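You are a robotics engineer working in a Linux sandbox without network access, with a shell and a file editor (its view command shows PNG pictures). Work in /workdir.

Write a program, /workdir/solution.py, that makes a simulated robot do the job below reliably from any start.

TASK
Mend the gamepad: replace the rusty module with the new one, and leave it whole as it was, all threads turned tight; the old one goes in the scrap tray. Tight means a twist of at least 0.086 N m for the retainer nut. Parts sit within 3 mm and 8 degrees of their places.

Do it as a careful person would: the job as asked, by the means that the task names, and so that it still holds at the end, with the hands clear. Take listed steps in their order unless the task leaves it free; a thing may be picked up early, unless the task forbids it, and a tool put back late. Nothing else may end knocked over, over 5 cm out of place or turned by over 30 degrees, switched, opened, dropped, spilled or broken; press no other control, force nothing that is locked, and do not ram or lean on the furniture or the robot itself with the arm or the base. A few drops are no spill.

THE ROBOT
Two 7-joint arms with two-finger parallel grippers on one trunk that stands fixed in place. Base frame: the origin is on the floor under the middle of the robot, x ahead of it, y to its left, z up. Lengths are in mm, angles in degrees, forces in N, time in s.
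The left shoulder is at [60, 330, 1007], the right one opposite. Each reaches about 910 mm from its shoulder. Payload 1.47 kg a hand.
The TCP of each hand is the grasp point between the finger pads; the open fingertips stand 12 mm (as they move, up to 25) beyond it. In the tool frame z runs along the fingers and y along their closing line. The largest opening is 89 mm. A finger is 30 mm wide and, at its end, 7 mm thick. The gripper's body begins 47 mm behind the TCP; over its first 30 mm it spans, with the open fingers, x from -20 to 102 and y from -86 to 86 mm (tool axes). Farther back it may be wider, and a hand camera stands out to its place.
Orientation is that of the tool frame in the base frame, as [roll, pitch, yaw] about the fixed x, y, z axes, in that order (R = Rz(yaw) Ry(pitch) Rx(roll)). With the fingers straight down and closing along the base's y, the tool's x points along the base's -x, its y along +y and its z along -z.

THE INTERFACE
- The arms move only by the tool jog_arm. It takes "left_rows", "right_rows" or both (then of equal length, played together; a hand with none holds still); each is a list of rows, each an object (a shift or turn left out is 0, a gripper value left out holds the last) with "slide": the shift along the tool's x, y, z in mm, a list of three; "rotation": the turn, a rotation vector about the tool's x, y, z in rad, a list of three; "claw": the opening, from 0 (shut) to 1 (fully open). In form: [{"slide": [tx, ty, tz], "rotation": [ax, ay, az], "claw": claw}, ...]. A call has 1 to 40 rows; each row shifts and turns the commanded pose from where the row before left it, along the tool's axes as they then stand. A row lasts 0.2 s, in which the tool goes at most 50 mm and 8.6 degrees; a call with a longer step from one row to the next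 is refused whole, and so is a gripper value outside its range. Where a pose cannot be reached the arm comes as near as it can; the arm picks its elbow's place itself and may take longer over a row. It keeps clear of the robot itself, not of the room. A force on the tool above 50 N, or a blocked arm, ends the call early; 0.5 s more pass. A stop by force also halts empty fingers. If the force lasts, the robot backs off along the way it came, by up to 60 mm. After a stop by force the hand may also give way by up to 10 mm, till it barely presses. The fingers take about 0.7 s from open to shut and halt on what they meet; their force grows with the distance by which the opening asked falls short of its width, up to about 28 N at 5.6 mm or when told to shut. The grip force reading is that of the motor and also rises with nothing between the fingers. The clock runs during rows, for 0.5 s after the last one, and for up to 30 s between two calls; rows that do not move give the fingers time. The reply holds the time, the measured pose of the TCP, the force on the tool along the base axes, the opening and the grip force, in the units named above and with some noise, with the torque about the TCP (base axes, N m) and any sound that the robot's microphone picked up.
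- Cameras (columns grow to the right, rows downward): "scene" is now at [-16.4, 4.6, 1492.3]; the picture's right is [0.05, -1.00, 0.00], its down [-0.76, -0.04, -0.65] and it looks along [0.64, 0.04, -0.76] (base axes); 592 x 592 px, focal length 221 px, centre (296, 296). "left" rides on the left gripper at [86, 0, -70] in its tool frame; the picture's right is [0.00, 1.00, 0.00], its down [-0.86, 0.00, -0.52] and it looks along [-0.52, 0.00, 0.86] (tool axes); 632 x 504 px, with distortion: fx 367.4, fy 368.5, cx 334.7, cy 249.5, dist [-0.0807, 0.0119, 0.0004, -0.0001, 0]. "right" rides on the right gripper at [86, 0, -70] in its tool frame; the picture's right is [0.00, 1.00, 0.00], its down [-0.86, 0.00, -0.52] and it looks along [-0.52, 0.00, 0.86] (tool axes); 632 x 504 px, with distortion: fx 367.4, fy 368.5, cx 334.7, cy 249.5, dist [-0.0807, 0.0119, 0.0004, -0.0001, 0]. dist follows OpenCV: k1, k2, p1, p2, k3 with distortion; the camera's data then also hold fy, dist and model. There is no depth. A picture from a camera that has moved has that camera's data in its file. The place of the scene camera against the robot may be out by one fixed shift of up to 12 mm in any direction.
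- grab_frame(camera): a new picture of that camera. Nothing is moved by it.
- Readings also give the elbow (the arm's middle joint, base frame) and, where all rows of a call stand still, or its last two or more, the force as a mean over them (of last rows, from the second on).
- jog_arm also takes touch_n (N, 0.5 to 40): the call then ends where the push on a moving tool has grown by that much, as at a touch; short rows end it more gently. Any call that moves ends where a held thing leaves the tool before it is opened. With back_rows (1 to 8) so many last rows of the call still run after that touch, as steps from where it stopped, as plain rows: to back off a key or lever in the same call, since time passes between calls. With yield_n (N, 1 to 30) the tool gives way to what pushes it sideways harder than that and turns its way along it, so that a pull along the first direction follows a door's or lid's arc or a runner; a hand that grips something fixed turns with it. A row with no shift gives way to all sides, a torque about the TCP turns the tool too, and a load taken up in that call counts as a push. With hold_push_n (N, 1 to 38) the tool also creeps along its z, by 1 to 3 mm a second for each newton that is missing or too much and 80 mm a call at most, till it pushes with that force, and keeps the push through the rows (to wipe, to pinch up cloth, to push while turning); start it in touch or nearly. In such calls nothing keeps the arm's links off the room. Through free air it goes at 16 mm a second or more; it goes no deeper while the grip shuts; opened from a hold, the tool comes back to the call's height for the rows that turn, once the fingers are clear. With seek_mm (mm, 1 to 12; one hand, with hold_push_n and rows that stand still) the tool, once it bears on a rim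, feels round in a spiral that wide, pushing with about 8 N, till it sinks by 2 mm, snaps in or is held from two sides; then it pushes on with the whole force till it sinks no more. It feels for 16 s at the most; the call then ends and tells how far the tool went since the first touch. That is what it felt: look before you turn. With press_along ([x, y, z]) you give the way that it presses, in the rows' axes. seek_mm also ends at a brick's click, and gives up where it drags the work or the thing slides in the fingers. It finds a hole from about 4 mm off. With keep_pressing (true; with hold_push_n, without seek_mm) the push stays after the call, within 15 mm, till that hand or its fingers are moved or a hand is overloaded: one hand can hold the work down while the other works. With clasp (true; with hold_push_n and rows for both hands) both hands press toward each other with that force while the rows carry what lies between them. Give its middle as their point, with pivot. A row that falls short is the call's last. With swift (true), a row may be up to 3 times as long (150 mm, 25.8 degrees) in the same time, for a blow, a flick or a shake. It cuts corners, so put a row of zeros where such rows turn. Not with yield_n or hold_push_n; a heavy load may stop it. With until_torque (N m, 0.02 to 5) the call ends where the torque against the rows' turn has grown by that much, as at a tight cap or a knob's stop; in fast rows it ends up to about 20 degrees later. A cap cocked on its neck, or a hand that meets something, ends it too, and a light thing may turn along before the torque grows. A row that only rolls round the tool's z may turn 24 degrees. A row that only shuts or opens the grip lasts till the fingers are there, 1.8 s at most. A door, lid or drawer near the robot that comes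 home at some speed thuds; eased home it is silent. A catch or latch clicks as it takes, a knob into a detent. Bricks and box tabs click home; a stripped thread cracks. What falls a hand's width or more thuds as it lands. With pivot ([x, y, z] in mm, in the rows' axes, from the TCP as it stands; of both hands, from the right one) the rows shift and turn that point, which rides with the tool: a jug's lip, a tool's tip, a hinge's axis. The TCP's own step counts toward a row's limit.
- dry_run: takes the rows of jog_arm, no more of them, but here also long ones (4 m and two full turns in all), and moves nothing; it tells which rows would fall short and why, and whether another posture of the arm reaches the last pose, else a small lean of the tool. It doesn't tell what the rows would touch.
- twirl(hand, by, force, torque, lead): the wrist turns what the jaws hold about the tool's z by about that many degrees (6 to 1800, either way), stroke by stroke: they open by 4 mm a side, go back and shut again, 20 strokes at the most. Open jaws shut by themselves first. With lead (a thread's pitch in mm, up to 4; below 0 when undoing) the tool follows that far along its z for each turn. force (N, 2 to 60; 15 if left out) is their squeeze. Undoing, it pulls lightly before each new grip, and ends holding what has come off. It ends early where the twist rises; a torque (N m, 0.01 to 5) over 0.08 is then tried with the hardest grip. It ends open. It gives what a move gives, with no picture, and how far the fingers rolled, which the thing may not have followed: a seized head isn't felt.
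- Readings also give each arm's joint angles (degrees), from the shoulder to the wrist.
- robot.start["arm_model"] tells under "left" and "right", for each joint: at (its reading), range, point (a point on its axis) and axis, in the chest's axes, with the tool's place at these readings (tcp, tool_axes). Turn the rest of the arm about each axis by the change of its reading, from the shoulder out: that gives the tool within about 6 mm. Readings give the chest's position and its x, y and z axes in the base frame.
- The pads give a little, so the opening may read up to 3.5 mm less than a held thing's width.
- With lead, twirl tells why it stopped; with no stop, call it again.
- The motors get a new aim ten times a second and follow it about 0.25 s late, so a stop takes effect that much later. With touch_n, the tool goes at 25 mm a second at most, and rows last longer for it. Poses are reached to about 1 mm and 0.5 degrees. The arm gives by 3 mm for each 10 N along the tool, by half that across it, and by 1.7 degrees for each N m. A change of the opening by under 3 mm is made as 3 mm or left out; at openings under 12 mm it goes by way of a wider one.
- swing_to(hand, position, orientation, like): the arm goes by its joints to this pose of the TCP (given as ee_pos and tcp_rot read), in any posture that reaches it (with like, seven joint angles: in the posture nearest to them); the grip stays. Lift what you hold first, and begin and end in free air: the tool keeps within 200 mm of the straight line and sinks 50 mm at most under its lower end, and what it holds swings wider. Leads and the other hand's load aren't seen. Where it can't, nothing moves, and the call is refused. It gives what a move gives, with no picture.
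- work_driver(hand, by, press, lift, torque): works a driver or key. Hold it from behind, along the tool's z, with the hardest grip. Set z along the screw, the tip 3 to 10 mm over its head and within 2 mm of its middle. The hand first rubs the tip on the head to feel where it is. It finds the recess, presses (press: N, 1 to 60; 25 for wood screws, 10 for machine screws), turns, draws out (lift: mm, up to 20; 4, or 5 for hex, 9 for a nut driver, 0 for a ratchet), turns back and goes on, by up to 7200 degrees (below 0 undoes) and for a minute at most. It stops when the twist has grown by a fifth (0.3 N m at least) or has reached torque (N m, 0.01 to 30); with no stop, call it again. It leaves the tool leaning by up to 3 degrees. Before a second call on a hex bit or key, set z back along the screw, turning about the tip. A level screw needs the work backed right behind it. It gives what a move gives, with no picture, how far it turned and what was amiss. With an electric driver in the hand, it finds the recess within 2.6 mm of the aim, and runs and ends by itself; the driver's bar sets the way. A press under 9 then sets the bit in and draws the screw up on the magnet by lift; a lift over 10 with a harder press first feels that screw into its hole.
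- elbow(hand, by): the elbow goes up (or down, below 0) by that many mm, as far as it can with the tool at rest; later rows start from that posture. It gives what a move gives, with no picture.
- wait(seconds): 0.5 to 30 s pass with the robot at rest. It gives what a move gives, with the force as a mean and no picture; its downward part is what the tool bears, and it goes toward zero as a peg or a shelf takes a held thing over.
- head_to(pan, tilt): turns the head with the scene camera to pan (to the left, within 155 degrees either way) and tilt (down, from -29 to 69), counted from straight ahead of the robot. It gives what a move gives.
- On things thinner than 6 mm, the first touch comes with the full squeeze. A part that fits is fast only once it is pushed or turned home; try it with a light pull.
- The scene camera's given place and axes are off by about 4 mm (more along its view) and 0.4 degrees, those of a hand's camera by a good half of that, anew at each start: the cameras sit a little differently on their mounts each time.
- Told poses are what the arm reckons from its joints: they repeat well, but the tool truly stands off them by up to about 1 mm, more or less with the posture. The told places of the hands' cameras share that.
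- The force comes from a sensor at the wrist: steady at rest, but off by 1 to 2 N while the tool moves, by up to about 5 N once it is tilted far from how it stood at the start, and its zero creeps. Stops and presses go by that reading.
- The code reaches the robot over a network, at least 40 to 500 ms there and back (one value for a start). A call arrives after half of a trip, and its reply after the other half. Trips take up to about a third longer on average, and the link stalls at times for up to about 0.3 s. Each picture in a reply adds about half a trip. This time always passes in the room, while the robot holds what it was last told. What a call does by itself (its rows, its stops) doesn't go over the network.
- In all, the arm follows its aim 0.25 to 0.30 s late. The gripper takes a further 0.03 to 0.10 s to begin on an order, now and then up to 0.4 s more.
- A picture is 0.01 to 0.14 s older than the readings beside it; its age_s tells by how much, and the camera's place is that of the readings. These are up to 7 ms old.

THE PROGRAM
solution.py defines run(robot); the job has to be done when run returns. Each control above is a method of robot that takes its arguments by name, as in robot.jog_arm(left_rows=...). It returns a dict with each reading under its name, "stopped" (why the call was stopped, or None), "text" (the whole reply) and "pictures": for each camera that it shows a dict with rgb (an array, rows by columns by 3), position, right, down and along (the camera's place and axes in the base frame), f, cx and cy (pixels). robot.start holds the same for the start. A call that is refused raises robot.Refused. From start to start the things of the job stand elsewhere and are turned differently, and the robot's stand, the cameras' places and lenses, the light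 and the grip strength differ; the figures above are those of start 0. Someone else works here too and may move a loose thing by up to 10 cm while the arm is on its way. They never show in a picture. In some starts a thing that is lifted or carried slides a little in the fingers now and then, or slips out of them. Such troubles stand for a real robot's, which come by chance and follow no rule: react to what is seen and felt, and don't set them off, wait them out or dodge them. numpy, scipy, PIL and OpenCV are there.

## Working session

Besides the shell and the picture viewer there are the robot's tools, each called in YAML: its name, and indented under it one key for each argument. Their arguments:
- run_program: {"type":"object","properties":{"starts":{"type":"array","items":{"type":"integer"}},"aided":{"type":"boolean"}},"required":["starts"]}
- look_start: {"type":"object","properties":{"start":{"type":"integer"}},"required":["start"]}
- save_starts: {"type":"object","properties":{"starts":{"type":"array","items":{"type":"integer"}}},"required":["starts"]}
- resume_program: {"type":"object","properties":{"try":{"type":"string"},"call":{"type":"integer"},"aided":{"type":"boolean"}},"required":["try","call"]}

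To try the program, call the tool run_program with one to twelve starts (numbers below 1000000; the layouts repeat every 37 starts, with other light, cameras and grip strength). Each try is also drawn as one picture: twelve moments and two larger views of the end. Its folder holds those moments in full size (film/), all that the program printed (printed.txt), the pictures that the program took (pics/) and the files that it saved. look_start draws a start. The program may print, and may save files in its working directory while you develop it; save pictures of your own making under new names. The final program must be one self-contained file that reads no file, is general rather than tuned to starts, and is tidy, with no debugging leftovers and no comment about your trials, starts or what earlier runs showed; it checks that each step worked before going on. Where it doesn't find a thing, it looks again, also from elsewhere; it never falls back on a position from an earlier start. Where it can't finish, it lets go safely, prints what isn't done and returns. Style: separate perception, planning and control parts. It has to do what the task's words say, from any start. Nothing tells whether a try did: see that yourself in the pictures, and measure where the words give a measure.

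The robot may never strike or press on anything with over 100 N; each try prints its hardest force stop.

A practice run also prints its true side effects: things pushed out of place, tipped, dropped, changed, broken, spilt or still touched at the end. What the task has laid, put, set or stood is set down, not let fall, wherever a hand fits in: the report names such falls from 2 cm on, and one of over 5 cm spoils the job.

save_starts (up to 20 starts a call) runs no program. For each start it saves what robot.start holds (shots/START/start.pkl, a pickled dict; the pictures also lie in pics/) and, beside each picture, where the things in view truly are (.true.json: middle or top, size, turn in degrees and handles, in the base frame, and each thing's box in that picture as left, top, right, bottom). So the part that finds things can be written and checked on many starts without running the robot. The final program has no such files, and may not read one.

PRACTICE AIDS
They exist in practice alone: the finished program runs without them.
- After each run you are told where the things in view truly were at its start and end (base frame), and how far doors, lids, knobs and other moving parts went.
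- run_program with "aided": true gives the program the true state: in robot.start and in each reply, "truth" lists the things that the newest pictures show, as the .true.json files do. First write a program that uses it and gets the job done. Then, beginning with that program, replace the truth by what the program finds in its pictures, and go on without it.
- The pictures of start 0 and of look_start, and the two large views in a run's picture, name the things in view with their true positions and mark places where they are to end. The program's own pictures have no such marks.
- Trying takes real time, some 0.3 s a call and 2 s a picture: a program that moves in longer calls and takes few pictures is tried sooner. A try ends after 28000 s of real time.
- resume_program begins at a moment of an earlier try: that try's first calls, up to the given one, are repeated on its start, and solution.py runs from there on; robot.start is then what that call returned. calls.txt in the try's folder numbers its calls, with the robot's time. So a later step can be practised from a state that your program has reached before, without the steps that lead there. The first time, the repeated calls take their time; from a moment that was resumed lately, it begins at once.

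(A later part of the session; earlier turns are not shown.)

```bash
cd /workdir && cat src/f_job.py | sed -n 1,420p
```

```text
# ======================================================================================
# The job
# ======================================================================================

class Job(Hands):
    """The steps of the repair. Each checks its outcome and may be begun again after a mishap."""

    def __init__(self, robot):
        super().__init__(robot)
        self.first_views, self.home, self.pad_place, self.rusty = [], None, None, None

    def survey(self):
        for arm in (self.holder, self.worker):
            arm.go(moved(arm.pose, max(0.0, 1110 - arm.height) * UP))
        self.holder.grip(0)
        self.holder.swing(self.RESTS['left'])
        scene, views = self.scene, list(self.overview())
        scene.balance(views)
        scene.chart(views)
        for name in ('pad', 'tray', 'new module'):
            if not scene.search(views, name):
                self.comb(name)
        scene.chart(views)
        self.first_views = views

    def gauge(self):
        """Feel how high the bench is, and learn from the pad how the camera sits on the hand."""
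        scene, worker, goal = self.scene, self.worker, self.planner.bare_spot()
        self.travel(worker, moved(goal, 40 * UP), 0)
        if not worker.lower(goal, beyond=25, slow=10):
            raise Trouble('the bench was not felt')
        scene.level(worker.height - fingertip(0))
        views = list(self.look_round(*carry(scene.pose('pad'), (0, 10, 0))[:2]))
        scene.stage(views, 'pad')
        mount, pose, share = calibrate(views, scene.shape('pad'), scene.pose('pad'), scene.mount)
        if share < 0.5 or len(views) < 3:
            self.comb('pad')
            raise Trouble('the views of the pad do not agree')
        scene.mount, scene.loose['pad'], self.home = mount, pose, pose
        scene.polish([view.mount(mount) for view in self.first_views], 'pad')

    def free_pad(self):
        if not self.planner.pad_grips(self.scene.pose('pad')):
            self.drag('pad')
            self.comb('pad')

    def move_pad(self, pose, within=(12, 8)):
        """See to it that the pad stands at this pose, within a distance and an angle."""
        if np.greater(apart(self.scene.pose('pad'), pose), within).any():
            self.send_holder_home()
            self.free_pad()
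            pose = self.planner.pad_place_near(pose)
            self.pick('pad', partial(self.planner.pad_grips, pose))
            self.set_down(pose)

    def place_pad(self):
        """Put the pad where both hands can work on it, first clearing the new module away if need be."""
        scene, planner = self.scene, self.planner
        if not planner.pad_grips(scene.pose('pad'), but=['new module']):
            self.free_pad()
        pose = planner.work_pose('new module')
        planner.reserve(pose)
        if not (Space(scene, ['pad'], margin=14).clears(carry(pose, BODY.points)) and planner.pad_grips(scene.pose('pad'), pose)):
            self.stand_module()
        self.move_pad(pose)
        self.pad_place = pose

    def stand_module(self):
        if 'new module' not in self.planner.claims:
            self.retrieve('new module')
            self.planner.claim('new module', self.scene.pose('new module'))

    def hold_pad(self, seat):
        """Bear on the pad with the left hand; a pad that has strayed to where no hold suits goes back to its place."""
        scene, planner = self.scene, self.planner
        if planner.hold(seat, scene.pose('pad'), planner.spaces('pad')) is None:
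            self.move_pad(self.pad_place, (1, 0.5))
        pad = scene.pose('pad')
        hold = planner.hold(seat, pad, planner.spaces('pad'))
        if hold is None:
            raise Trouble('the left hand cannot get at the pad')
        self.bring_holder(hold)
        self.reach_for(seat, lambda: grip_for(seat))
        if apart(pad @ hold, scene.pose('pad') @ hold)[0] > 12:
            raise Trouble('the pad has been moved')
        self.bear_down(hold)

    def pull_off(self, seat):
        planner, grip = self.planner, grip_for(seat)
        if not any(self.holding is hold for hold in HOLDS[seat]):
            self.hold_pad(seat)
        self.take(seat, self.reach_for(seat, lambda: grip))
        if self.holder.force[2] < 25:
            self.holder.press()
        over = self.worker.pose
        planner.to_pull.discard(seat)
        planner.claim_work(self.pad_place, self.scene.pose('pad'))
        if not self.worker.pull(33):
            raise Trouble(f'the {seat} did not come loose')
        self.loosened(seat)
        if seat == 'shell':
            self.let_pad_go()
            axis, homewards = bearing(-self.holder.pose[:3, 2]), bearing(self.holder.shoulder - self.holder.pose[:3, 3])
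            self.holder.shift(110 * heading(axis + np.clip(wrap(homewards - axis), -25, 15)))
        self.lift_off(over)

    def take_off(self, name):
        if name in self.scene.fitted:
            self.pull_off(name)
            self.park()

    def nut_grip(self, roll, height):
        return grip_for('nut')._replace(pose=upright(0, 0, height, self.nut_look(roll)))

    def unscrew(self):
        if 'nut' not in self.scene.fitted:
            return
        self.send_holder_home()
        worker = self.worker
        grip = self.reach_for('nut', lambda: self.nut_grip(-STROKE / 2, 28))
        self.take('nut', grip)
        start = worker.pose
        for stroke in range(16):
            trial = 4.0 * (stroke >= 5)
            worker.play([row(inverse(worker.pose) @ start), {'claw': 0}, row(frame(3 * UP)),
                         *rolling(-STROKE, PITCH), row(frame(-(3 + trial) * UP)), {}])
            if trial and worker.force[2] > -1.2 and worker.height > start[2, 3] + 2.5:
                break
            worker.play([row(frame(trial * UP)), {}, {'claw': grip.opening / WIDEST}, *rolling(STROKE)])
        else:
            raise Trouble('the nut does not come off')
        self.loosened('nut')
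        self.lift_off(worker.pose)
        self.locate('pad')
        self.park()

    def nut_look(self, roll):
        """The bearing, in the pad's axes, of a hand rolled so far from the middle of its range."""
        return bearing(self.worker.shoulder - self.scene.pose('nut')[:3, 3]) + roll - yaw_of(self.scene.pose('pad'))

    def lift_bar(self):
        if 'bar' not in self.scene.fitted:
            return
        self.take('bar', self.reach_for('bar', lambda: grip_for('bar')))
        self.loosened('bar')
        self.lift_off(self.worker.pose)
        self.park()

    def find_rust(self):
        self.travel(self.worker, moved(self.scene.pose('pad') @ SEATS['bar'] @ grip_for('bar').pose, 90 * UP), WIDEST)
        view = self.look()
        self.scene.track(view, 'pad')
        green = {}
        for seat in MODULES:
            lid = carry(self.scene.pose(seat), np.c_[disc(5.5), np.full(28, 14)])
            red, leaf, _ = np.median(view.sample(view.project(lid)), 0)
            green[seat] = leaf > red
        if sum(green.values()) != 1:
            raise Trouble('it is not clear which module is rusty')
        self.rusty = min(green, key=green.get)
        self.scene.fitted[self.rusty] = 'old module'
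        self.planner.to_pull = {self.rusty}

    def scrap_module(self):
        name = 'old module'
        if self.rusty in self.scene.fitted:
            self.pull_off(self.rusty)
            self.park()
        self.send_holder_home()
        if not self.scene.in_tray(name):
            self.pick(name)
            self.travel(self.worker, moved(self.planner.drop_point(self.load.grip) @ inverse(self.load.pose), 70 * UP))
            self.locate('tray')
            self.set_down(self.planner.drop_point(self.load.grip))

    def seat_grip(self, seat):
        """The hand's pose on the pad that has its load in the seat, turned most nearly as usual."""
        poses = [SEATS[seat] @ turn @ inverse(self.load.pose) for turn in turns(seat)]
        return Grip(min(poses, key=lambda pose: apart(pose, SEATS[seat] @ grip_for(seat).pose)[1]), None, None)

    def check_load(self):
        name = self.load.name
        taken = self.scene.pose(name)
        if self.scene.track(self.view, name):
            if apart(taken, self.scene.pose(name))[0] > 3:
                raise Trouble(f'the {name} has slid in the fingers')
            self.load = self.load._replace(pose=inverse(self.worker.pose) @ self.scene.pose(name))

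    def offer(self, name, seat):
        """Bring a part over its seat and lower it till it bears; gives the hand's pose for the part home."""
        worker, entry = self.worker, ENTRIES[kind(seat)]
        self.pick(name)
        self.reach_for('pad', lambda: self.seat_grip(seat), -100 if seat == 'shell' else 0)
        self.check_load()
        goal = self.scene.pose('pad') @ self.seat_grip(seat).pose
        above = moved(goal, (entry + 2.5) * UP)
        worker.go(moved(goal, HOVER * UP), above, stride=20.0)
        worker.settle(above, 0.5)
        worker.sounds = ''
        worker.lower(goal, beyond=4, slow=entry + 5)
        LOG('  proud', worker.height - goal[2, 3], (worker.pose - goal)[:2, 3])
        if worker.height > goal[2, 3] + PROUD[kind(seat)]:
            worker.feel_in(3)
            LOG('  felt', worker.height - goal[2, 3], (worker.pose - goal)[:2, 3])
        return goal

    def seated(self, seat):
        name = self.load.name
        self.let_load_go()
        self.scene.fit(name, seat)
        self.planner.claims.pop(name, None)
        self.worker.go(moved(self.worker.pose, HOVER * UP))

    def feel(self, seat):
        """Touch a part in its seat with the shut hand; gives the height of the hand for the part home."""
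        thumb = self.reach_for(seat, lambda: thumb_for(seat))
        goal = self.scene.pose(seat) @ thumb.pose
        touched = self.worker.lower(goal, beyond=4, slow=8)
        LOG('  thumb', self.worker.height - goal[2, 3])
        if not touched or not -2.5 < self.worker.height - goal[2, 3] < PROUD[kind(seat)] + 3:
            self.loosened(seat)
            raise Trouble(f'the {seat} is not in its seat')
        return goal[2, 3]

    def press_home(self, seat):
        """Press on a part in its seat; tells whether it lies as low as it should."""
        worker, home = self.worker, self.feel(seat)
        worker.press()
        LOG('  pressed', worker.height - home)
        proud = worker.height - home
        worker.let_up()
        worker.go(moved(worker.pose, (home + HOVER - worker.height) * UP))
        return proud < 1.5

    def push_on(self, name, seat):
        worker = self.worker
        if seat not in self.scene.fitted:
            self.offer(name, seat)
            self.seated(seat)
        if not (self.press_home(seat) and worker.sounds.count('snap') > worker.sounds.count('pop')):
            self.take(seat, self.reach_for(seat, lambda: grip_for(seat)))
            if not worker.tug():
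                self.loosened(seat)
                raise Trouble(f'the {name} did not click home')
            self.let_load_go()
            worker.go(moved(worker.pose, HOVER * UP))

    def fit_module(self):
        self.push_on('new module', self.rusty)
        for seat in MODULES - {self.rusty}:
            self.push_on(seat, seat)

    def lay_bar(self):
        if 'bar' not in self.scene.fitted:
            goal = self.offer('bar', 'bar')
            if self.worker.height > goal[2, 3] + PROUD['bar']:
                raise Trouble('the bar does not lie on the modules')
            self.seated('bar')

    def screw_on(self):
        """Turn the nut down in short steps, bearing on it so that the pad does not turn along."""
        worker, twist = self.worker, 0.0
        if 'nut' not in self.scene.fitted:
            self.offer('nut', 'nut')
            self.seated('nut')
        grip = self.reach_for('nut', lambda: self.nut_grip(STROKE / 2, 29))
        start = self.scene.pose('nut') @ grip.pose
        if worker.lower(start):
            raise Trouble('the hand met something on its way to the nut')
        for _ in range(14):
            idle, turned = worker.twist, 0.0
            worker.play([row(inverse(worker.pose) @ start), {'claw': 0}, row(frame(4 * UP))])
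            if abs(worker.width - grip.width) > 3.5:
                self.loosened('nut')
                raise Trouble('the nut is not on its stud')
            while turned < STROKE - 5 and twist < TIGHT:
                step = min(STROKE - turned, 27.0 if twist < 0.035 else 8.0)
                worker.play(rolling(step, PITCH, 10))
                turned, twist = turned + step, worker.twist - idle
            worker.play([row(frame(-4 * UP)), {'claw': grip.opening / WIDEST}, *rolling(-turned * (twist < TIGHT))])
            if twist >= TIGHT:
                break
        else:
            raise Trouble('the nut does not get tight')
        worker.go(moved(worker.pose, HOVER * UP))
        if worker.sounds.count('pop') > worker.sounds.count('snap'):
            for seat in MODULES:
                self.press_home(seat)

    def put_back(self):
        self.move_pad(self.home)
        self.locate('pad')
        self.travel(self.worker, self.RESTS['right'])

    def free_hands(self):
        """Stop pressing, stand whatever is still carried on the bench, and take the left hand away."""
        worker, scene = self.worker, self.scene
        worker.let_up()
        self.follow_load()
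        name = self.load.name if self.load and self.load.name in scene.loose else None
        if name:
            worker.grip(0)
        lost = name and abs(worker.width - self.load.grip.width) > self.load.grip.play + 5
        if lost:
            scene.loose[name] = flat(*scene.loose[name][:2, 3], scene.top, yaw_of(scene.loose[name]))
        if lost or not name:
            self.load = None
            if worker.read('gripper_force') > 3:
                worker.grip(worker.width + 8)
        elif name != 'pad':
            worker.zero()
            self.lift_off(worker.pose)
        worker.shift(max(0.0, scene.top + 125 - worker.height) * UP, 10.0)
        if worker.twisted:
            self.untwist()
        if self.load and name == 'pad':
            self.set_down(self.planner.work_pose() if self.pad_place is None else self.pad_place)
        elif self.load:
            self.park()
        self.send_holder_home()

    def recover(self):
        """After a mishap: get the hands, the part in question and the pad ready to begin the step again."""
        self.free_hands()
        if self.pad_place is not None:
            self.comb('pad')
        if self.subject in self.scene.loose and self.subject != 'pad':
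            self.retrieve(self.subject)
        if self.pad_place is not None:
            self.move_pad(self.pad_place)

    def persist(self, step):
        """Do a step, beginning it again after a mishap."""
        self.subject = None
        for attempt in range(6):
            try:
                if attempt:
                    self.recover()
                return step()
            except Trouble as trouble:
                print(f'Mishap: {trouble}.')
                LOG('MISHAP', trouble); self.look()
        raise Trouble('it went wrong again and again')

    def give_up(self):
        """Let go safely and take the hands away."""
        for step in (self.free_hands, partial(self.travel, self.worker, self.RESTS['right'])):
            try:
                step()
            except Trouble as trouble:
                print(f'The hands may not be clear: {trouble}.')

    def steps(self):
        return [('find the things', self.survey), ('gauge the bench', self.gauge), ('put the pad to hand', self.place_pad),
                ('stand the new module up', self.stand_module),
                *[(f'take off the {name}', partial(self.take_off, name)) for name in ('left cap', 'right cap', 'cross', 'shell')],
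                ('unscrew the nut', self.unscrew), ('lift off the bar', self.lift_bar),
                ('find the rusty module', self.find_rust), ('scrap the rusty module', self.scrap_module),
                ('fit the new module', self.fit_module), ('lay the bar on', self.lay_bar),
                ('screw the nut on', self.screw_on),
                *[(f'fit the {name}', partial(self.push_on, name, name)) for name in ('shell', 'cross', 'right cap', 'left cap')],
                ('put the pad back', self.put_back)]


STROKE, PITCH, TIGHT = 270.0, 0.8, 0.13


def run(robot):
    job = Job(robot)
    steps = job.steps()
    for number, (_, step) in enumerate(steps):
        try:
            job.persist(step)
        except Trouble as trouble:
            print(f'Giving up: {trouble}. Not done: {"; ".join(text for text, _ in steps[number:])}.')
            return job.give_up()
    print('The gamepad is mended, and the rusty module lies in the scrap tray.')
```

```bash
cd /workdir && cat src/e_move.py
```

```text
# ======================================================================================
# Control
# ======================================================================================

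HEAVY = 1.7  # The pad weighs more than this, and each of its parts less.


def row(step):
    return {'slide': step[:3, 3].tolist(), 'rotation': Rotation.from_matrix(step[:3, :3]).as_rotvec().tolist()}


class Arm:
    """One arm and its hand. Every move starts from the measured pose, so errors do not add up."""

    def __init__(self, robot, side, readings):
        self.robot, self.side, self.readings = robot, side, readings
        self.shoulder = np.add(readings['chest position'], readings['arm_model'][side]['point'][0])
        self.tare, self.pressing, self.sounds = np.zeros(3), None, ''

    def read(self, name):
        return np.array(self.readings[f'{self.side}_{name}'], float)

    @property
    def pose(self):
        return frame(self.read('ee_pos'), spin('xyz', self.read('tcp_rot')))

    @property
    def height(self):
        return self.read('ee_pos')[2]

    @property
    def width(self):
        return float(self.read('width'))

    @property
    def force(self):
        return self.read('wrist_force') - self.tare

    @property
    def twist(self):
        return self.read('moment')[2]

    @property
    def points(self):
        return arm_points(self.pose, self.width, self.shoulder, self.read('elbow'))

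    @property
    def twisted(self):
        """Whether the shoulder or the wrist has flipped over, as may happen when the hand leans."""
        angles = self.read('joint angles')
        return np.abs(angles[[0, 2, 4]]).max() > 95 or angles[5] < 10

    @property
    def stopped(self):
        return self.readings['stopped']

    def order(self, control, **arguments):
        try:
            self.readings.update(control(**arguments))
        except self.robot.Refused as refusal:
            raise Trouble(f'a move was refused ({refusal})') from refusal
        self.sounds += ''.join(line for line in self.readings['text'].splitlines() if line.startswith('heard'))
        if 'left the tool' in (self.stopped or ''):
            raise Trouble('the load slipped out of the fingers')

    def play(self, rows, **options):
        for first in range(0, len(rows), 40):
            self.order(self.robot.jog_arm, **{f'{self.side}_rows': rows[first:first + 40]}, **options)
            if self.stopped:
                break

    def raise_elbow(self, within):
        """Bring the elbow back up, where the planning takes it to be."""
        if length(self.read('elbow') - arm_joints(self.pose, self.shoulder)[2]) > within:
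            self.order(self.robot.elbow, hand=self.side, by=150)

    def swing(self, goal):
        """Go by the joints, in free air, into the usual posture: the elbow up and the wrist bent downwards."""
        root, _, elbow = arm_joints(goal, self.shoulder)
        way, mirror = bearing(root - self.shoulder), 1 if self.side == 'right' else -1
        rolls = mirror * np.array([way, 90 * goal[:3, 2] @ heading(way + 90), wrist_roll(goal, elbow) - 180])
        self.order(self.robot.swing_to, hand=self.side, position=goal[:3, 3].tolist(),
                   orientation=Rotation.from_matrix(goal[:3, :3]).as_euler('xyz', degrees=True).tolist(),
                   like=np.array([rolls[0], 10, 0, 90, rolls[1], 80, rolls[2]]).tolist())
        if self.stopped:
            raise Trouble(f'the {self.side} arm did not get into its posture: {self.stopped}')

    def path(self, goals, stride=45.0, start=None):
        joint = self.read('joint angles')[6] if self.side == 'right' else None
        return path(self.pose if start is None else start, goals, stride, self.shoulder, joint)

    def follow(self, poses, opening=None, **options):
        rows = [row(inverse(a) @ b) for a, b in zip(poses, poses[1:])]
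        if opening is not None:
            rows[0]['claw'] = min(1.0, opening / WIDEST)
        self.play(rows, **options)

    def go(self, *goals, opening=None, stride=45.0):
        """Move through free air."""
        self.follow(self.path(goals, stride), opening)
        miss, turn = apart(self.pose, goals[-1])
        if self.stopped or miss > 10 or turn > 4:
            raise Trouble(f'the {self.side} hand did not get to its goal: {self.stopped or "out of reach"}')
        self.zero()

    def zero(self):
        self.tare = self.read('wrist_force')

    def shift(self, vector, stride=45.0, **options):
        self.follow(self.path([moved(self.pose, vector)], stride), **options)

    def settle(self, goal, within=0.6):
        for _ in range(4):
            miss = goal[:3, 3] - self.pose[:3, 3]
            if length(miss[:2]) < within and abs(miss[2]) < 0.8:
                break
            self.follow(self.path([goal]))

    def lower(self, goal, beyond=0.0, slow=3.0):
        """Go to the goal, the last part and so much beyond it gently; tells whether that touched."""
        near = moved(goal, slow * UP)
        poses = self.path([near])[:-1] if self.height > near[2, 3] else [self.pose]
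        self.follow(poses + glide(poses[-1], moved(goal, -beyond * UP), 0, 1.6)[0], touch_n=4.0)
        return bool(self.stopped)

    def grip(self, opening):
        self.play([{'claw': min(1.0, opening / WIDEST)}])

    def strain(self, rise):
        """Aim so much higher or lower against what holds the tool, and aside so as to keep the force upright."""
        step = rise * UP + self.force * (0.35, 0.35, 0)
        self.shift(step, 4.0)
        return step

    def press(self):
        """Press straight down as hard as the arm may, and keep that up until it is told to let up."""
        if self.pressing is None:
            self.pressing = unit(sum(self.strain(-3.5) for _ in range(4)))
        self.play([{}] * 6, hold_push_n=38, press_along=(self.pressing @ self.pose[:3, :3]).tolist(), keep_pressing=True)

    def let_up(self):
        if self.pressing is not None:
            way, start, self.pressing = self.pressing, self.height, None
            for _ in range(4):
                if self.height < start + 8:
                    self.shift(-20 * way, 7.0)

    def feel_in(self, radius):
        """Feel round on a rim till what the hand holds sinks into its hole."""
        self.play([{}, {}], hold_push_n=8, seek_mm=radius, press_along=(-UP @ self.pose[:3, :3]).tolist())

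    def tug(self):
        """Lift a little and come back; tells whether the pad came up with what the hand holds."""
        start = self.pose
        self.shift(4 * UP)
        weight = -self.force[2]
        self.follow(self.path([start]))
        return weight > HEAVY

    def pull(self, limit):
        """Pull upwards, harder and harder; tells whether what the hand holds came loose."""
        start, strained, self.sounds = self.height, 0, ''
        for step in (6, 4, 3, 3, 3, 3, 3, 3, 3, 3):
            strained += self.strain(step)
            if self.stopped:
                return False
            if self.height > start + 3 and ('pop' in self.sounds or -self.force[2] < 2):
                return True
            if self.height > start + 9 or -self.force[2] > limit:
                break
        self.shift(-strained, 5.0)
        return False


def rolling(degrees, pitch=0.0, rate=23.0):
    """Rows that roll the tool about its axis while it follows a thread."""
    count = int(np.ceil(abs(degrees) / rate))
    return [row(flat(0, 0, pitch * degrees / count / 360, degrees / count)) for _ in range(count)]


Load = namedtuple('Load', 'name pose grip')


class Hands:
    """Looking, taking, carrying and setting down with the right hand, and holding with the left."""

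    STATIONS = ((450, -200), (520, 60), (720, -10), (720, -280))
    RESTS = {'left': frame((560, 450, 1110), hand_axes(195, 0, -90)), 'right': upright(500, -620, 980, 180)}

    def __init__(self, robot):
        self.robot, self.readings = robot, dict(robot.start)
        self.worker, self.holder = Arm(robot, 'right', self.readings), Arm(robot, 'left', self.readings)
        self.scene = Scene()
        self.planner = Planner(self.scene, {arm.side: arm.shoulder for arm in (self.worker, self.holder)})
        self.load, self.holding, self.view, self.subject = None, None, None, None

    def look(self):
        self.readings.update(self.robot.grab_frame(camera='right'))
        picture = self.readings.pop('pictures')['right']
        hands = [(hand_shape(round(self.worker.width), 8), self.worker.pose), (hand_shape(0), self.holder.pose)]
        self.follow_load()
        self.view = View(picture, hands, self.scene.gain).mount(self.scene.mount)
        return self.view

    def look_from(self, poses):
        for pose in poses:
            self.visit(pose, None if self.load else WIDEST)
            yield self.look()

    def overview(self):
        return self.look_from(frame((x, y, 1200), hand_axes(0) @ spin('z', 90)) @ inverse(CAMERA) for x, y in self.STATIONS)

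    def look_round(self, x, y):
        return self.look_from(self.planner.viewpoints(np.array([x, y, self.scene.top + 18])))

    def comb(self, name):
        """Search for a thing that rests on the bench: round its last known place, from high up, and all over."""
        first = chain(self.look_round(*self.scene.pose(name)[:2, 3]), self.overview()) if name in self.scene.loose else ()
        views = chain(first, *(self.look_round(*place) for place in self.STATIONS))
        if not any(self.scene.recognise(view, name) for view in views):
            raise Trouble(f'the {name} is nowhere in sight')

    def locate(self, name):
        """Find a thing at or near its known place; tells whether the hand could stay put for that."""
        if self.scene.recognise(self.look(), name):
            return True
        if name not in ('pad', 'tray'):
            raise Trouble(f'the {name} is not where it was')
        self.let_pad_go()
        self.comb(name)
        return False

    def find(self, name):
        """Find a part in any attitude: round its last known place, else round the places that an overview hints at."""
        def places():
            yield carry(scene.pose(name), scene.shape(name).middle)
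            yield from scene.clues(scene.leftovers(list(self.overview()), name), name)
            yield from self.STATIONS

        scene = self.scene
        if not any(scene.spot(list(self.look_round(*place[:2])), name) for place in places()):
            raise Trouble(f'the {name} is nowhere in sight')

    def follow_load(self):
        if self.load and self.load.name in self.scene.loose:
            self.scene.loose[self.load.name] = self.worker.pose @ self.load.pose

    def untwist(self):
        """Take the right hand aside without turning its wrist, and get the arm into its usual posture there."""
        worker, rest = self.worker, self.RESTS['right']
        turn = bearing(rest[:3, 3] - worker.shoulder) - bearing(worker.pose[:3, 3] - worker.shoulder)
        self.travel(worker, frame(rest[:3, 3], spin('z', turn) @ worker.pose[:3, :3]))
        worker.swing(rest)

    def visit(self, goal, opening):
        """Bring the right hand to a pose; if it arrives empty and upright but twisted, put that right and come again."""
        self.travel(self.worker, goal, opening)
        if self.worker.twisted and tilt_of(goal) > 170 and not self.load:
            self.untwist()
            self.travel(self.worker, goal, opening)

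    def travel(self, arm, goal, opening=None):
        """Move a hand, with its load, over everything that is in the way."""
        other = self.holder if arm is self.worker else self.worker
        load = self.load if arm is self.worker else None
        cargo = carry(load.pose, self.scene.shape(load.name).points[::5]) if load else np.empty((0, 3))

        def cloud(pose):
            return np.vstack([arm_points(pose, arm.width if opening is None else opening, arm.shoulder), carry(pose, cargo)])

        for margin in (18, 10, 4):
            space = Space(self.scene, [load.name] if load else [], other.points, margin, 10 if load else 50)
            stations = space.route(arm.pose, goal, arm.shoulder, lambda way: arm.path(way[1:], 15.0, way[0]), cloud)
            if stations:
                arm.go(*stations, opening=opening, stride=25.0 if load and load.name == 'pad' else 45.0)
                arm.raise_elbow(40 if arm is self.worker else 130)
                return self.follow_load()
        raise Trouble('no clear way was found')

    def hover(self, name, grip, aside=0.0):
        pose = self.scene.pose(name)
        self.visit(moved(pose @ grip.pose, HOVER * UP + aside * pose[:3, 1]), grip.opening)

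    def reach_for(self, name, choose, aside=0.0):
        """Hover over a thing until it is seen right below; gives the grip that was chosen."""
        for _ in range(4):
            grip, before = choose(), self.scene.pose(name)
            self.hover(name, grip, aside)
            stayed = self.locate('pad' if name in self.scene.fitted else name)
            miss, turn = apart(before @ grip.pose, self.scene.pose(name) @ grip.pose)
            if stayed and miss < 10 and turn < 10:
                return grip
        raise Trouble(f'the {name} does not stay put')

    def take(self, name, grip):
        worker, goal = self.worker, self.scene.pose(name) @ grip.pose
        if worker.lower(goal, slow=0.0) and worker.height > goal[2, 3] + 2.5:
            raise Trouble(f'the hand met something on its way to the {name}')
        worker.settle(goal, 0.8)
        soft = kind(name) == 'cap' and name in self.scene.loose
        worker.grip(min(grip.width, grip_for(name).width) - 4.5 if soft else 0)
        if abs(worker.width - grip.width) > grip.play + 5 * soft:
            if name in self.scene.fitted:
                self.loosened(name)
            raise Trouble(f'the fingers missed the {name}')
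        offset = carry(inverse(worker.pose), goal[:3, 3]) * (1, 0, 1)
        self.load = Load(name, moved(inverse(grip.pose), offset), grip)

    def loosened(self, seat):
        self.subject = self.scene.loosen(seat)
        self.load = self.load and self.load._replace(name=self.subject)

    def pick(self, name, grips=None):
        self.subject, grips = name, grips or partial(standing_grips, name)
        self.take(name, self.reach_for(name, lambda: self.planner.choose(name, grips(), self.worker.pose)))
        self.worker.shift(12 * UP, 6.0)

    def lift_off(self, over):
        """Lift the load straight up from where the hand took it."""
        worker = self.worker
        worker.follow(worker.path([moved(over, (worker.height + 2 - over[2, 3]) * UP), moved(over, HOVER * UP)]), touch_n=6.0)
        if worker.stopped or worker.force[2] < -HEAVY:
            worker.lower(over)
            self.let_load_go()
            raise Trouble(f'the {self.subject} is caught')
        self.follow_load()

    def let_load_go(self):
        self.follow_load()
        load, self.load = self.load, None
        self.worker.grip(load.grip.opening)

    def set_down(self, pose):
        """Stand the load at a pose on the bench, and draw the hand away."""
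        worker, scene = self.worker, self.scene
        name, goal = self.load.name, pose @ inverse(self.load.pose)
        self.travel(worker, moved(goal, 30 * UP))
        if not worker.lower(goal, beyond=32):
            raise Trouble(f'the {name} did not come down on the bench')
        # A load that touches early has either slid in the fingers or met something; a look tells which.
        early = worker.height - goal[2, 3]
        self.load = self.load._replace(pose=inverse(moved(goal, early * UP)) @ pose)
        self.follow_load()
        if early > 6 and not scene.track(self.look(), name):
            self.planner.claims['something unseen'] = carry(pose, scene.shape(name).points)
            raise Trouble(f'the {name} did not come to rest on the bench')
        self.let_load_go()
        scene.loose[name] = moved(pose, (scene.pose(name) - pose)[:3, 3] * (1, 1, 0))
        worker.go(moved(worker.pose, HOVER * UP))

    def park(self):
        find = partial(self.planner.parking, self.load.name, self.load.grip)
        try:
            pose = find(self.holder.pose)
        except Trouble:
            self.send_holder_home()
            pose = find()
        self.planner.claims.pop(self.load.name, None)
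        self.set_down(pose)

    def drag(self, name):
        """Slide a part out into the open under the fingertips."""
        worker, (pose, shift) = self.worker, self.planner.drag(name)
        self.visit(moved(pose, HOVER * UP), 0)
        worker.settle(moved(pose, HOVER * UP))
        if worker.lower(pose, beyond=28, slow=8):
            worker.shift(-3.5 * UP)
            worker.shift(shift, 6.0)
            self.scene.loose[name] = moved(self.scene.pose(name), shift)
        worker.go(moved(worker.pose, HOVER * UP))

    def retrieve(self, name):
        """Get a part, wherever and however it lies, to stand on the bench where it can be taken as usual."""
        scene, planner = self.scene, self.planner
        self.subject, doubted = name, False
        for _ in range(8):
            self.find(name)
            if scene.seat_under(name):
                return scene.fit(name, scene.seat_under(name))
            if planner.is_ready(name) or name == 'old module' and scene.in_tray(name):
                return None
            try:
                grip = planner.choose(name, planner.rescue_grips(name), self.worker.pose)
            except Trouble:
                self.drag(name)
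                continue
            self.hover(name, grip)
            doubted = not (scene.track(self.look(), name) or doubted)
            if not doubted:
                self.take(name, grip)
                self.lift_off(self.worker.pose)
                self.park()
        raise Trouble(f'the {name} does not stand up')

    def bring_holder(self, hold):
        """Bring the left hand just over the place where it is to bear on the pad."""
        goal = moved(self.scene.pose('pad') @ hold, 18 * UP)
        self.send_holder_home()
        self.travel(self.worker, self.RESTS['right'])
        self.holder.swing(self.planner.perch(goal))
        self.travel(self.holder, self.planner.gateway(goal))
        self.travel(self.holder, goal)

    def bear_down(self, hold):
        goal = self.scene.pose('pad') @ hold
        self.holder.go(moved(goal, 7 * UP))
        self.holder.settle(moved(goal, 7 * UP))
        if not self.holder.lower(goal, beyond=6, slow=7) or abs(self.holder.height - goal[2, 3]) > 4:
            raise Trouble('the left hand did not find the pad')
        self.holding = hold
        self.holder.press()

    def let_pad_go(self):
        if self.holding is not None:
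            self.holding = None
            self.holder.let_up()

    def send_holder_home(self):
        holder = self.holder
        self.let_pad_go()
        if apart(holder.pose, self.RESTS['left'])[0] > 30:
            self.travel(self.worker, self.RESTS['right'])
            if holder.height < self.scene.top + 110:
                self.travel(holder, self.planner.gateway(holder.pose))
            if holder.height < self.RESTS['left'][2, 3]:
                self.travel(holder, self.planner.perch(holder.pose))
            holder.swing(self.RESTS['left'])
```

```bash
cd /workdir && cat src/a_head.py src/b_shapes.py
```

```text
"""Mend the gamepad: swap its rusty stick module for the new one.

The right hand does the work and carries the camera that is used; the left hand holds the pad
down while parts are pulled off. The file has four parts: the shapes of the things, perception,
planning and control; the steps of the job follow at the end. Units are mm, degrees and N.
"""
from collections import namedtuple
from copy import copy
from functools import cached_property, lru_cache, partial
from itertools import chain, islice, product

import cv2
import numpy as np
from scipy import ndimage
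from scipy.optimize import differential_evolution, least_squares
from scipy.spatial.transform import Rotation

UP = np.array([0.0, 0.0, 1.0])


class Trouble(Exception):
    """A step did not work out."""


def spin(axis, degrees):
    return Rotation.from_euler(axis, degrees, degrees=True).as_matrix()


def frame(place=(0, 0, 0), axes=None):
    pose = np.eye(4)
    pose[:3, 3] = place
    if axes is not None:
        pose[:3, :3] = axes
    return pose


def flat(x, y, z, yaw=0.0):
    return frame((x, y, z), spin('z', yaw))


def moved(pose, shift):
    return frame(shift) @ pose


def carry(pose, points):
    return np.asarray(points, float) @ pose[:3, :3].T + pose[:3, 3]


def inverse(pose):
    return np.linalg.inv(pose)


def bearing(vector):
    return np.degrees(np.arctan2(vector[1], vector[0]))


def heading(degrees):
    return np.array([np.cos(np.radians(degrees)), np.sin(np.radians(degrees)), 0.0])


def yaw_of(pose):
    return bearing(pose[:3, 0])


def tilt_of(pose):
    return np.degrees(np.arccos(np.clip(pose[2, 2], -1, 1)))


def wrap(degrees, period=360.0):
    return (degrees + period / 2) % period - period / 2


def length(vector):
    return float(np.linalg.norm(vector))


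def unit(vector):
    return np.asarray(vector, float) / length(vector)


def apart(a, b):
    """Distance and angle between two poses."""
    turn = Rotation.from_matrix(a[:3, :3].T @ b[:3, :3]).magnitude()
    return length(a[:3, 3] - b[:3, 3]), np.degrees(turn)


# ======================================================================================
# Shapes: each thing is a set of convex solids, with its origin in the middle of its foot
# ======================================================================================

# Colour, and how far it swings with the light and towards white with glare.
PAINTS = {
    'wood': ((140, 100, 64), 0.25, 25), 'teal': ((35, 135, 120), 0.25, 25),
    'black': ((38, 36, 36), 0.3, 10), 'cream': ((215, 205, 180), 0.12, 8),
    'grey': ((76, 77, 82), 0.25, 12), 'board': ((32, 95, 40), 0.25, 10),
    'steel': ((170, 168, 164), 0.25, 10), 'brass': ((195, 160, 50), 0.25, 10),
    'green': ((55, 175, 70), 0.25, 10), 'rust': ((135, 70, 38), 0.3, 10),
    'red': ((160, 18, 18), 0.25, 10), 'mirror': ((115, 90, 65), 0.5, 45),
    'shade': ((50, 34, 20), 0.35, 2), 'unsure': ((0, 0, 0), 0, 0)}
PAINT = {name: number for number, name in enumerate(PAINTS)}


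def box(half_x, half_y, x=0.0, y=0.0):
    return np.array([(1, 1), (-1, 1), (-1, -1), (1, -1)]) * (half_x, half_y) + (x, y)


def disc(radius, x=0.0, y=0.0):
    angles = np.linspace(0, 2 * np.pi, 28 if radius > 5 else 16, endpoint=False)
    return radius * np.c_[np.cos(angles), np.sin(angles)] + (x, y)


def prism(outline, low, high, side, ends=None, taper=1.0, pose=np.eye(4)):
    """A convex solid over an outline that runs anticlockwise."""
    middle = outline.mean(0)
    top = middle + (outline - middle) * taper
    ones = np.ones(len(outline))
    return (carry(pose, np.c_[outline, low * ones]), carry(pose, np.c_[top, high * ones]),
            PAINT[side], PAINT[ends or side])


def patch(outline, height, paint, pose=np.eye(4)):
    return prism(outline, height - 0.1, height + 0.05, paint, pose=pose)


class Shape:
    """Convex solids, kept as bounding planes for ray casting and as points along their edges."""

    def __init__(self, solids, spacing=1.2):
        self.solids = solids
        self.corners = np.vstack([np.vstack(solid[:2]) for solid in solids])
        self.middle = (self.corners.min(0) + self.corners.max(0)) / 2
        self.radius = np.linalg.norm(self.corners - self.middle, axis=1).max()
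        planes, paints, edges, self.firsts = [], [], [], []
        for low, high, side, ends in solids:
            count, first = len(low), len(planes)
            axis = unit(np.cross(low[1] - low[0], low[2] - low[1]))
            self.firsts.append(first)
            for i in range(count):
                j = (i + 1) % count
                normal = unit(np.cross(low[j] - low[i], high[i] - low[i]))
                planes.append((*normal, normal @ low[i]))
                edges += [(low[i], low[j], first + i, first + count),
                          (high[i], high[j], first + i, first + count + 1),
                          (low[j], high[j], first + i, first + j)]
            planes += [(*-axis, -axis @ low[0]), (*axis, axis @ high[0])]
            paints += [side] * count + [ends] * 2
        self.planes, self.paints = np.array(planes), np.array(paints)
        self.owner = np.searchsorted(self.firsts, np.arange(len(planes)), 'right') - 1
        points, tangents, faces = [], [], []
        for start, end, *pair in edges:
            count = max(1, round(length(end - start) / spacing))
            points += [start + (end - start) * (k + 0.5) / count for k in range(count)]
            tangents += [unit(end - start)] * count
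            faces += [pair] * count
        self.points, self.tangents, self.faces = map(np.array, (points, tangents, faces))

    def centre(self, paint):
        """The middle of the solids that bear this paint."""
        corners = np.vstack([np.vstack(solid[:2]) for solid in self.solids if PAINT[paint] in solid[2:]])
        return (corners.min(0) + corners.max(0)) / 2

    def cast(self, eye, rays):
        """Distance to, and paint of, what each unit ray meets first."""
        depth, paint = np.full(len(rays), np.inf), np.zeros(len(rays), int)
        offset = self.middle - eye
        near = np.flatnonzero(offset @ offset - (rays @ offset) ** 2 < self.radius ** 2)
        if len(near):
            slope = self.planes[:, :3] @ rays[near].T
            slope[np.abs(slope) < 1e-9] = 1e-9
            reach = (self.planes[:, 3] - self.planes[:, :3] @ eye)[:, None] / slope
            entries = np.where(slope < 0, reach, -np.inf)
            enter = np.maximum.reduceat(entries, self.firsts)
            leave = np.minimum.reduceat(np.where(slope > 0, reach, np.inf), self.firsts)
            enter[(enter > leave) | (enter < 0)] = np.inf
            depth[near] = enter.min(0)
            met = self.owner[:, None] == enter.argmin(0)
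            paint[near] = self.paints[np.where(met, entries, -np.inf).argmax(0)]
        return depth, paint

    def contour(self, eye):
        """Edge points where the outline or a change of paint may show from the eye."""
        facing = (self.planes[:, :3] @ eye > self.planes[:, 3])[self.faces]
        paints = self.paints[self.faces]
        shown = (facing[:, 0] != facing[:, 1]) | (facing[:, 0] & (paints[:, 0] != paints[:, 1]))
        return self.points[shown], self.tangents[shown]


# The gamepad's own axes: x to its right, y to its back, z up from the bench.
HALF_OUTLINE = np.array([
    (31, -11), (35, -11.5), (38, -13), (41, -16.5), (52.5, -37.3), (55.5, -41.6), (59, -44.1), (63, -45.5),
    (67.5, -45.5), (72, -44.3), (75.7, -42.1), (79.4, -38.9), (82.3, -34.4), (83.4, -29), (82.5, -20),
    (75.9, 25.5), (74.9, 31), (73.2, 35.9), (70, 40.6), (65.8, 44.1), (61, 46.2), (55, 47)])


def casing(inset, low, high, side, ends):
    """The gamepad's outline, split into convex solids."""
    def mirrored(points):
        return points[::-1] * (-1, 1)

    ahead = np.gradient(HALF_OUTLINE, axis=0)
    half = HALF_OUTLINE - inset * ahead[:, ::-1] * (1, -1) / np.linalg.norm(ahead, axis=1, keepdims=True)
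    pieces = [half[3:]] + [half[[k, k + 1, -1]] for k in range(3)]
    pieces += [mirrored(piece) for piece in pieces] + [np.vstack([half[[0, -1]], mirrored(half[[0, -1]])])]
    return [prism(piece, low, high, side, ends) for piece in pieces]


def module(metal, lid, mark, lying=False):
    """A stick module; its metal sides mirror the bench, but for the one that faces up when it lies."""
    sides = [frame(axes=spin('xz', (90, turn))) for turn in (0, 90, 180, 270)]
    return Shape([prism(box(10, 10), 0, 14, metal, lid), patch(disc(7.4), 14, mark),
                  *[patch(box(10, 7, 0, 7), 10, lid, side) for side in sides[3:] if lying],
                  *[patch(box(6, 3.5, 0, 7.5), 10.05, mark, side) for side in sides],
                  prism(disc(2.5), 14, 38.5, 'black'), prism(disc(2.5), 38.5, 40, 'black', taper=0.5)], 0.8)


BODY = Shape([
    *casing(0.6, 2.9, 12.2, 'black', 'black'), prism(box(62, 22, 0, 17), 12.2, 14.4, 'unsure', 'board'),
    prism(box(30, 1, 0, 42), 12, 17, 'black'), prism(box(14, 1, 0, -6.5), 12, 17, 'black'),
    prism(box(12, 2.5, 45, 46), 4, 12, 'unsure'), prism(box(12, 2.5, -45, 46), 4, 12, 'unsure'),
    prism(disc(3.2, -55, 28), 14, 52, 'unsure'), prism(disc(3.6, 0, 9), 14, 40, 'unsure'),
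    *[prism(box(9, 1.2, 0, 11.6), 14, 17.3, 'grey', pose=flat(x, 9, 0, turn))
      for x in (-30, 30) for turn in (0, 90, 180, 270)]])
SHELL = Shape([
    *casing(0, 0, 32, 'teal', 'teal'),
    *[prism(disc(3.9, 55 + x, 28 + y), 32, 33.5, 'cream') for x, y in ((9, 0), (-9, 0), (0, 9), (0, -9))],
    *[prism(box(3.75, 1.8, x, 33), 32, 32.75, 'black') for x in (-12, 12)],
    *[patch(disc(6, x, 9), 32, 'black') for x in (-30, 30)], patch(disc(3.5, -55, 28), 32, 'unsure')])
CAP = Shape([prism(disc(11), 0, 1.6, 'black'), prism(disc(5.5), 1.6, 11.4, 'black'),
             prism(disc(9.45), 11.4, 16.4, 'black')], 0.8)
CROSS = Shape([prism(box(11.3, 3.9), 0, 10, 'grey'), prism(box(3.9, 11.3), 0, 10, 'grey')], 0.8)
NUT = Shape([prism(disc(8.5), 0, 10, 'brass'), patch(disc(2.6), 10, 'unsure')], 0.8)
BAR = Shape([prism(box(41, 9), 0, 4, 'unsure', 'steel'), *[patch(disc(3, x, 0), 4, 'unsure') for x in (-30, 0, 30)]])
SOUND_MODULE, RUSTY_MODULE = module('mirror', 'steel', 'green'), module('unsure', 'rust', 'rust')
LYING_MODULE = module('mirror', 'steel', 'green', lying=True)
RIM = np.array([corner + 7 * heading(90 * k + turn)[:2] for k, corner in enumerate(box(48, 33)) for turn in (0, 45, 90)])
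TRAY = Shape([prism(0.96 * RIM, 0, 4, 'red'),
              *[prism(np.array([a, b, 0.94 * b, 0.94 * a]), 3, 21.5, 'red') for a, b in zip(RIM, np.roll(RIM, -1, 0))]], 2.5)

# For each thing: its shape, the paint that gives it away, and the turn after which it looks the same.
KINDS = {'pad': (BODY, 'teal', 360), 'tray': (TRAY, 'red', 180), 'shell': (SHELL, 'teal', 360),
         'cap': (CAP, 'black', 0), 'cross': (CROSS, 'grey', 90), 'nut': (NUT, 'brass', 0),
         'bar': (BAR, 'steel', 180), 'module': (SOUND_MODULE, 'green', 90), 'old module': (RUSTY_MODULE, 'rust', 90)}
SEATS = {'left module': flat(-30, 9, 14), 'right module': flat(30, 9, 14), 'bar': flat(0, 9, 28),
         'nut': flat(0, 9, 32), 'shell': flat(0, 0, 14), 'cross': flat(-55, 28, 46.2),
         'left cap': flat(-30, 9, 46.4), 'right cap': flat(30, 9, 46.4)}
MODULES = frozenset({'left module', 'right module'})
# How far above its seat a part has to be before it can go in, and how proud it may stand once it has found the way.
ENTRIES = {'module': 3.3, 'bar': 26, 'nut': 8, 'shell': 10, 'cross': 6, 'cap': 7.6}
PROUD = {'module': 2.4, 'bar': 2, 'nut': 6.5, 'shell': 3, 'cross': 2.5, 'cap': 3.5}
ON_ITS_SIDE = frame((-20, 0, 10), spin('y', 90))


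def kind(name):
    return name if name in KINDS else name.split()[-1]


def turns(name):
    """The turns about its upright that leave a thing looking the same."""
    return [flat(0, 0, 0, turn) for turn in range(0, 360, KINDS[kind(name)][2] or 30)]


def overturned(shape, pose):
    return pose @ frame(2 * shape.middle * UP, spin('x', 180))


def resting(shape, axes):
    """The pose with these axes that has a shape resting on the level 0, its middle over the origin."""
    return frame((*-(axes @ shape.middle)[:2], -(shape.corners @ axes[2]).min()), axes)


@lru_cache
def assembly(parts):
    """The gamepad with these (seat, name) parts in it, less what the shell hides."""
    solids = list(BODY.solids)
    for seat, name in parts:
        solids += [(carry(SEATS[seat], low), carry(SEATS[seat], high), *paints)
                   for low, high, *paints in KINDS[kind(name)][0].solids]
    if 'shell' in dict(parts):
        solids = [solid for solid in solids if not 14 < solid[1][:, 2].max() < 45]
    return Shape(solids, 1.6)


def hand_boxes(opening):
    """The hand as boxes (pose in the tool frame, half sizes); the fingers come first."""
    def between(low, high):
        return frame(np.add(low, high) / 2), np.abs(np.subtract(high, low)) / 2

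    half, tip = opening / 2, fingertip(opening)
    boxes = []
    for sign in (1, -1):
        boxes += [between((-15.5, sign * half, tip - 42), (15.5, sign * (half + 6.5), tip)),
                  between((-10, sign * half, tip - 42), (10, sign * (half + 13), tip - 8)),
                  between((-13, sign * max(half - 8, 0), -50), (13, sign * (half + 14), tip - 40)),
                  (frame((0, sign * (half + 28.5), tip - 56), spin('x', -sign * 33.7)), np.array([13, 26.5, 7]))]
    return boxes + [between(*corners) for corners in (
        ((-25, -50, -80), (30, 50, -43)), ((-38, -50, -190), (38, 50, -80)), ((-58, -20, -120), (-33, 20, -82)),
        ((74, -13, -97), (110, 13, -65)), ((36, -5, -124), (80, 5, -88)), ((-45, -45, -290), (45, 45, -190)))]


def fingertip(opening):
    """How far the fingertips stand beyond the TCP."""
    return np.interp(opening, (0, 20, 40, 55, 70, 89), (24.9, 25.7, 24.6, 22.6, 19.2, 12.7))


@lru_cache
def hand_shape(opening, count=None):
    return Shape([prism(box(x, y), -z, z, 'unsure', pose=pose) for pose, (x, y, z) in hand_boxes(opening)[:count]], 50)


@lru_cache
def hand_points(opening):
    """Points all over the hand, closer together on the fingers."""
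    clouds = []
    for pose, half in hand_boxes(opening):
        spacing = 10 if pose[2, 3] > -45 else 22
        grid = np.stack(np.meshgrid(*[np.linspace(-h, h, int(2 * h / spacing) + 2) for h in half]), -1).reshape(-1, 3)
        clouds.append(carry(pose, grid[(np.abs(grid) > half - 0.01).any(1)]))
    return np.vstack(clouds)


def arm_joints(pose, shoulder, elbow=None):
    """Where the hand's root, the wrist and the elbow are; an elbow that is not given is taken to point up."""
    root, axis = carry(pose, -247 * UP), pose[:3, 2]
    wrist, bend = root, elbow
    for _ in range(3):
        if elbow is None:
            way, span = unit(shoulder - wrist), np.clip(length(shoulder - wrist), 100, 648)
            along = (span ** 2 + 351 ** 2 - 298 ** 2) / (2 * span)
            bend = wrist + along * way + np.sqrt(351 ** 2 - along ** 2) * unit(UP - way[2] * way)
        wrist = root + 76 * unit(bend - root - axis * (axis @ (bend - root)) + 1e-6)
    return root, wrist, bend


def forearm_gap(joints, others):
    """The least distance between the middle lines of two forearms."""
    a, b = (np.vstack([np.linspace(start, end, 12) for start, end in zip(arm, arm[1:])]) for arm in (joints, others))
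    return np.linalg.norm(a[:, None] - b, axis=2).min()


BALL = np.vstack([np.c_[disc(1) * np.sqrt(1 - z * z), np.full(16, z)] for z in (-0.95, -0.6, 0, 0.6, 0.95)])


def arm_points(pose, opening, shoulder, elbow=None):
    """Points over a hand at a pose, and over the links of its arm."""
    joints = [*arm_joints(pose, shoulder, elbow), shoulder]
    links = [(np.linspace(start, end, count)[:, None] + radius * BALL).reshape(-1, 3)
             for start, end, count, radius in zip(joints, joints[1:], (3, 12, 6), (55, 80, 70))]
    return np.vstack([carry(pose, hand_points(round(opening))), *links])
```

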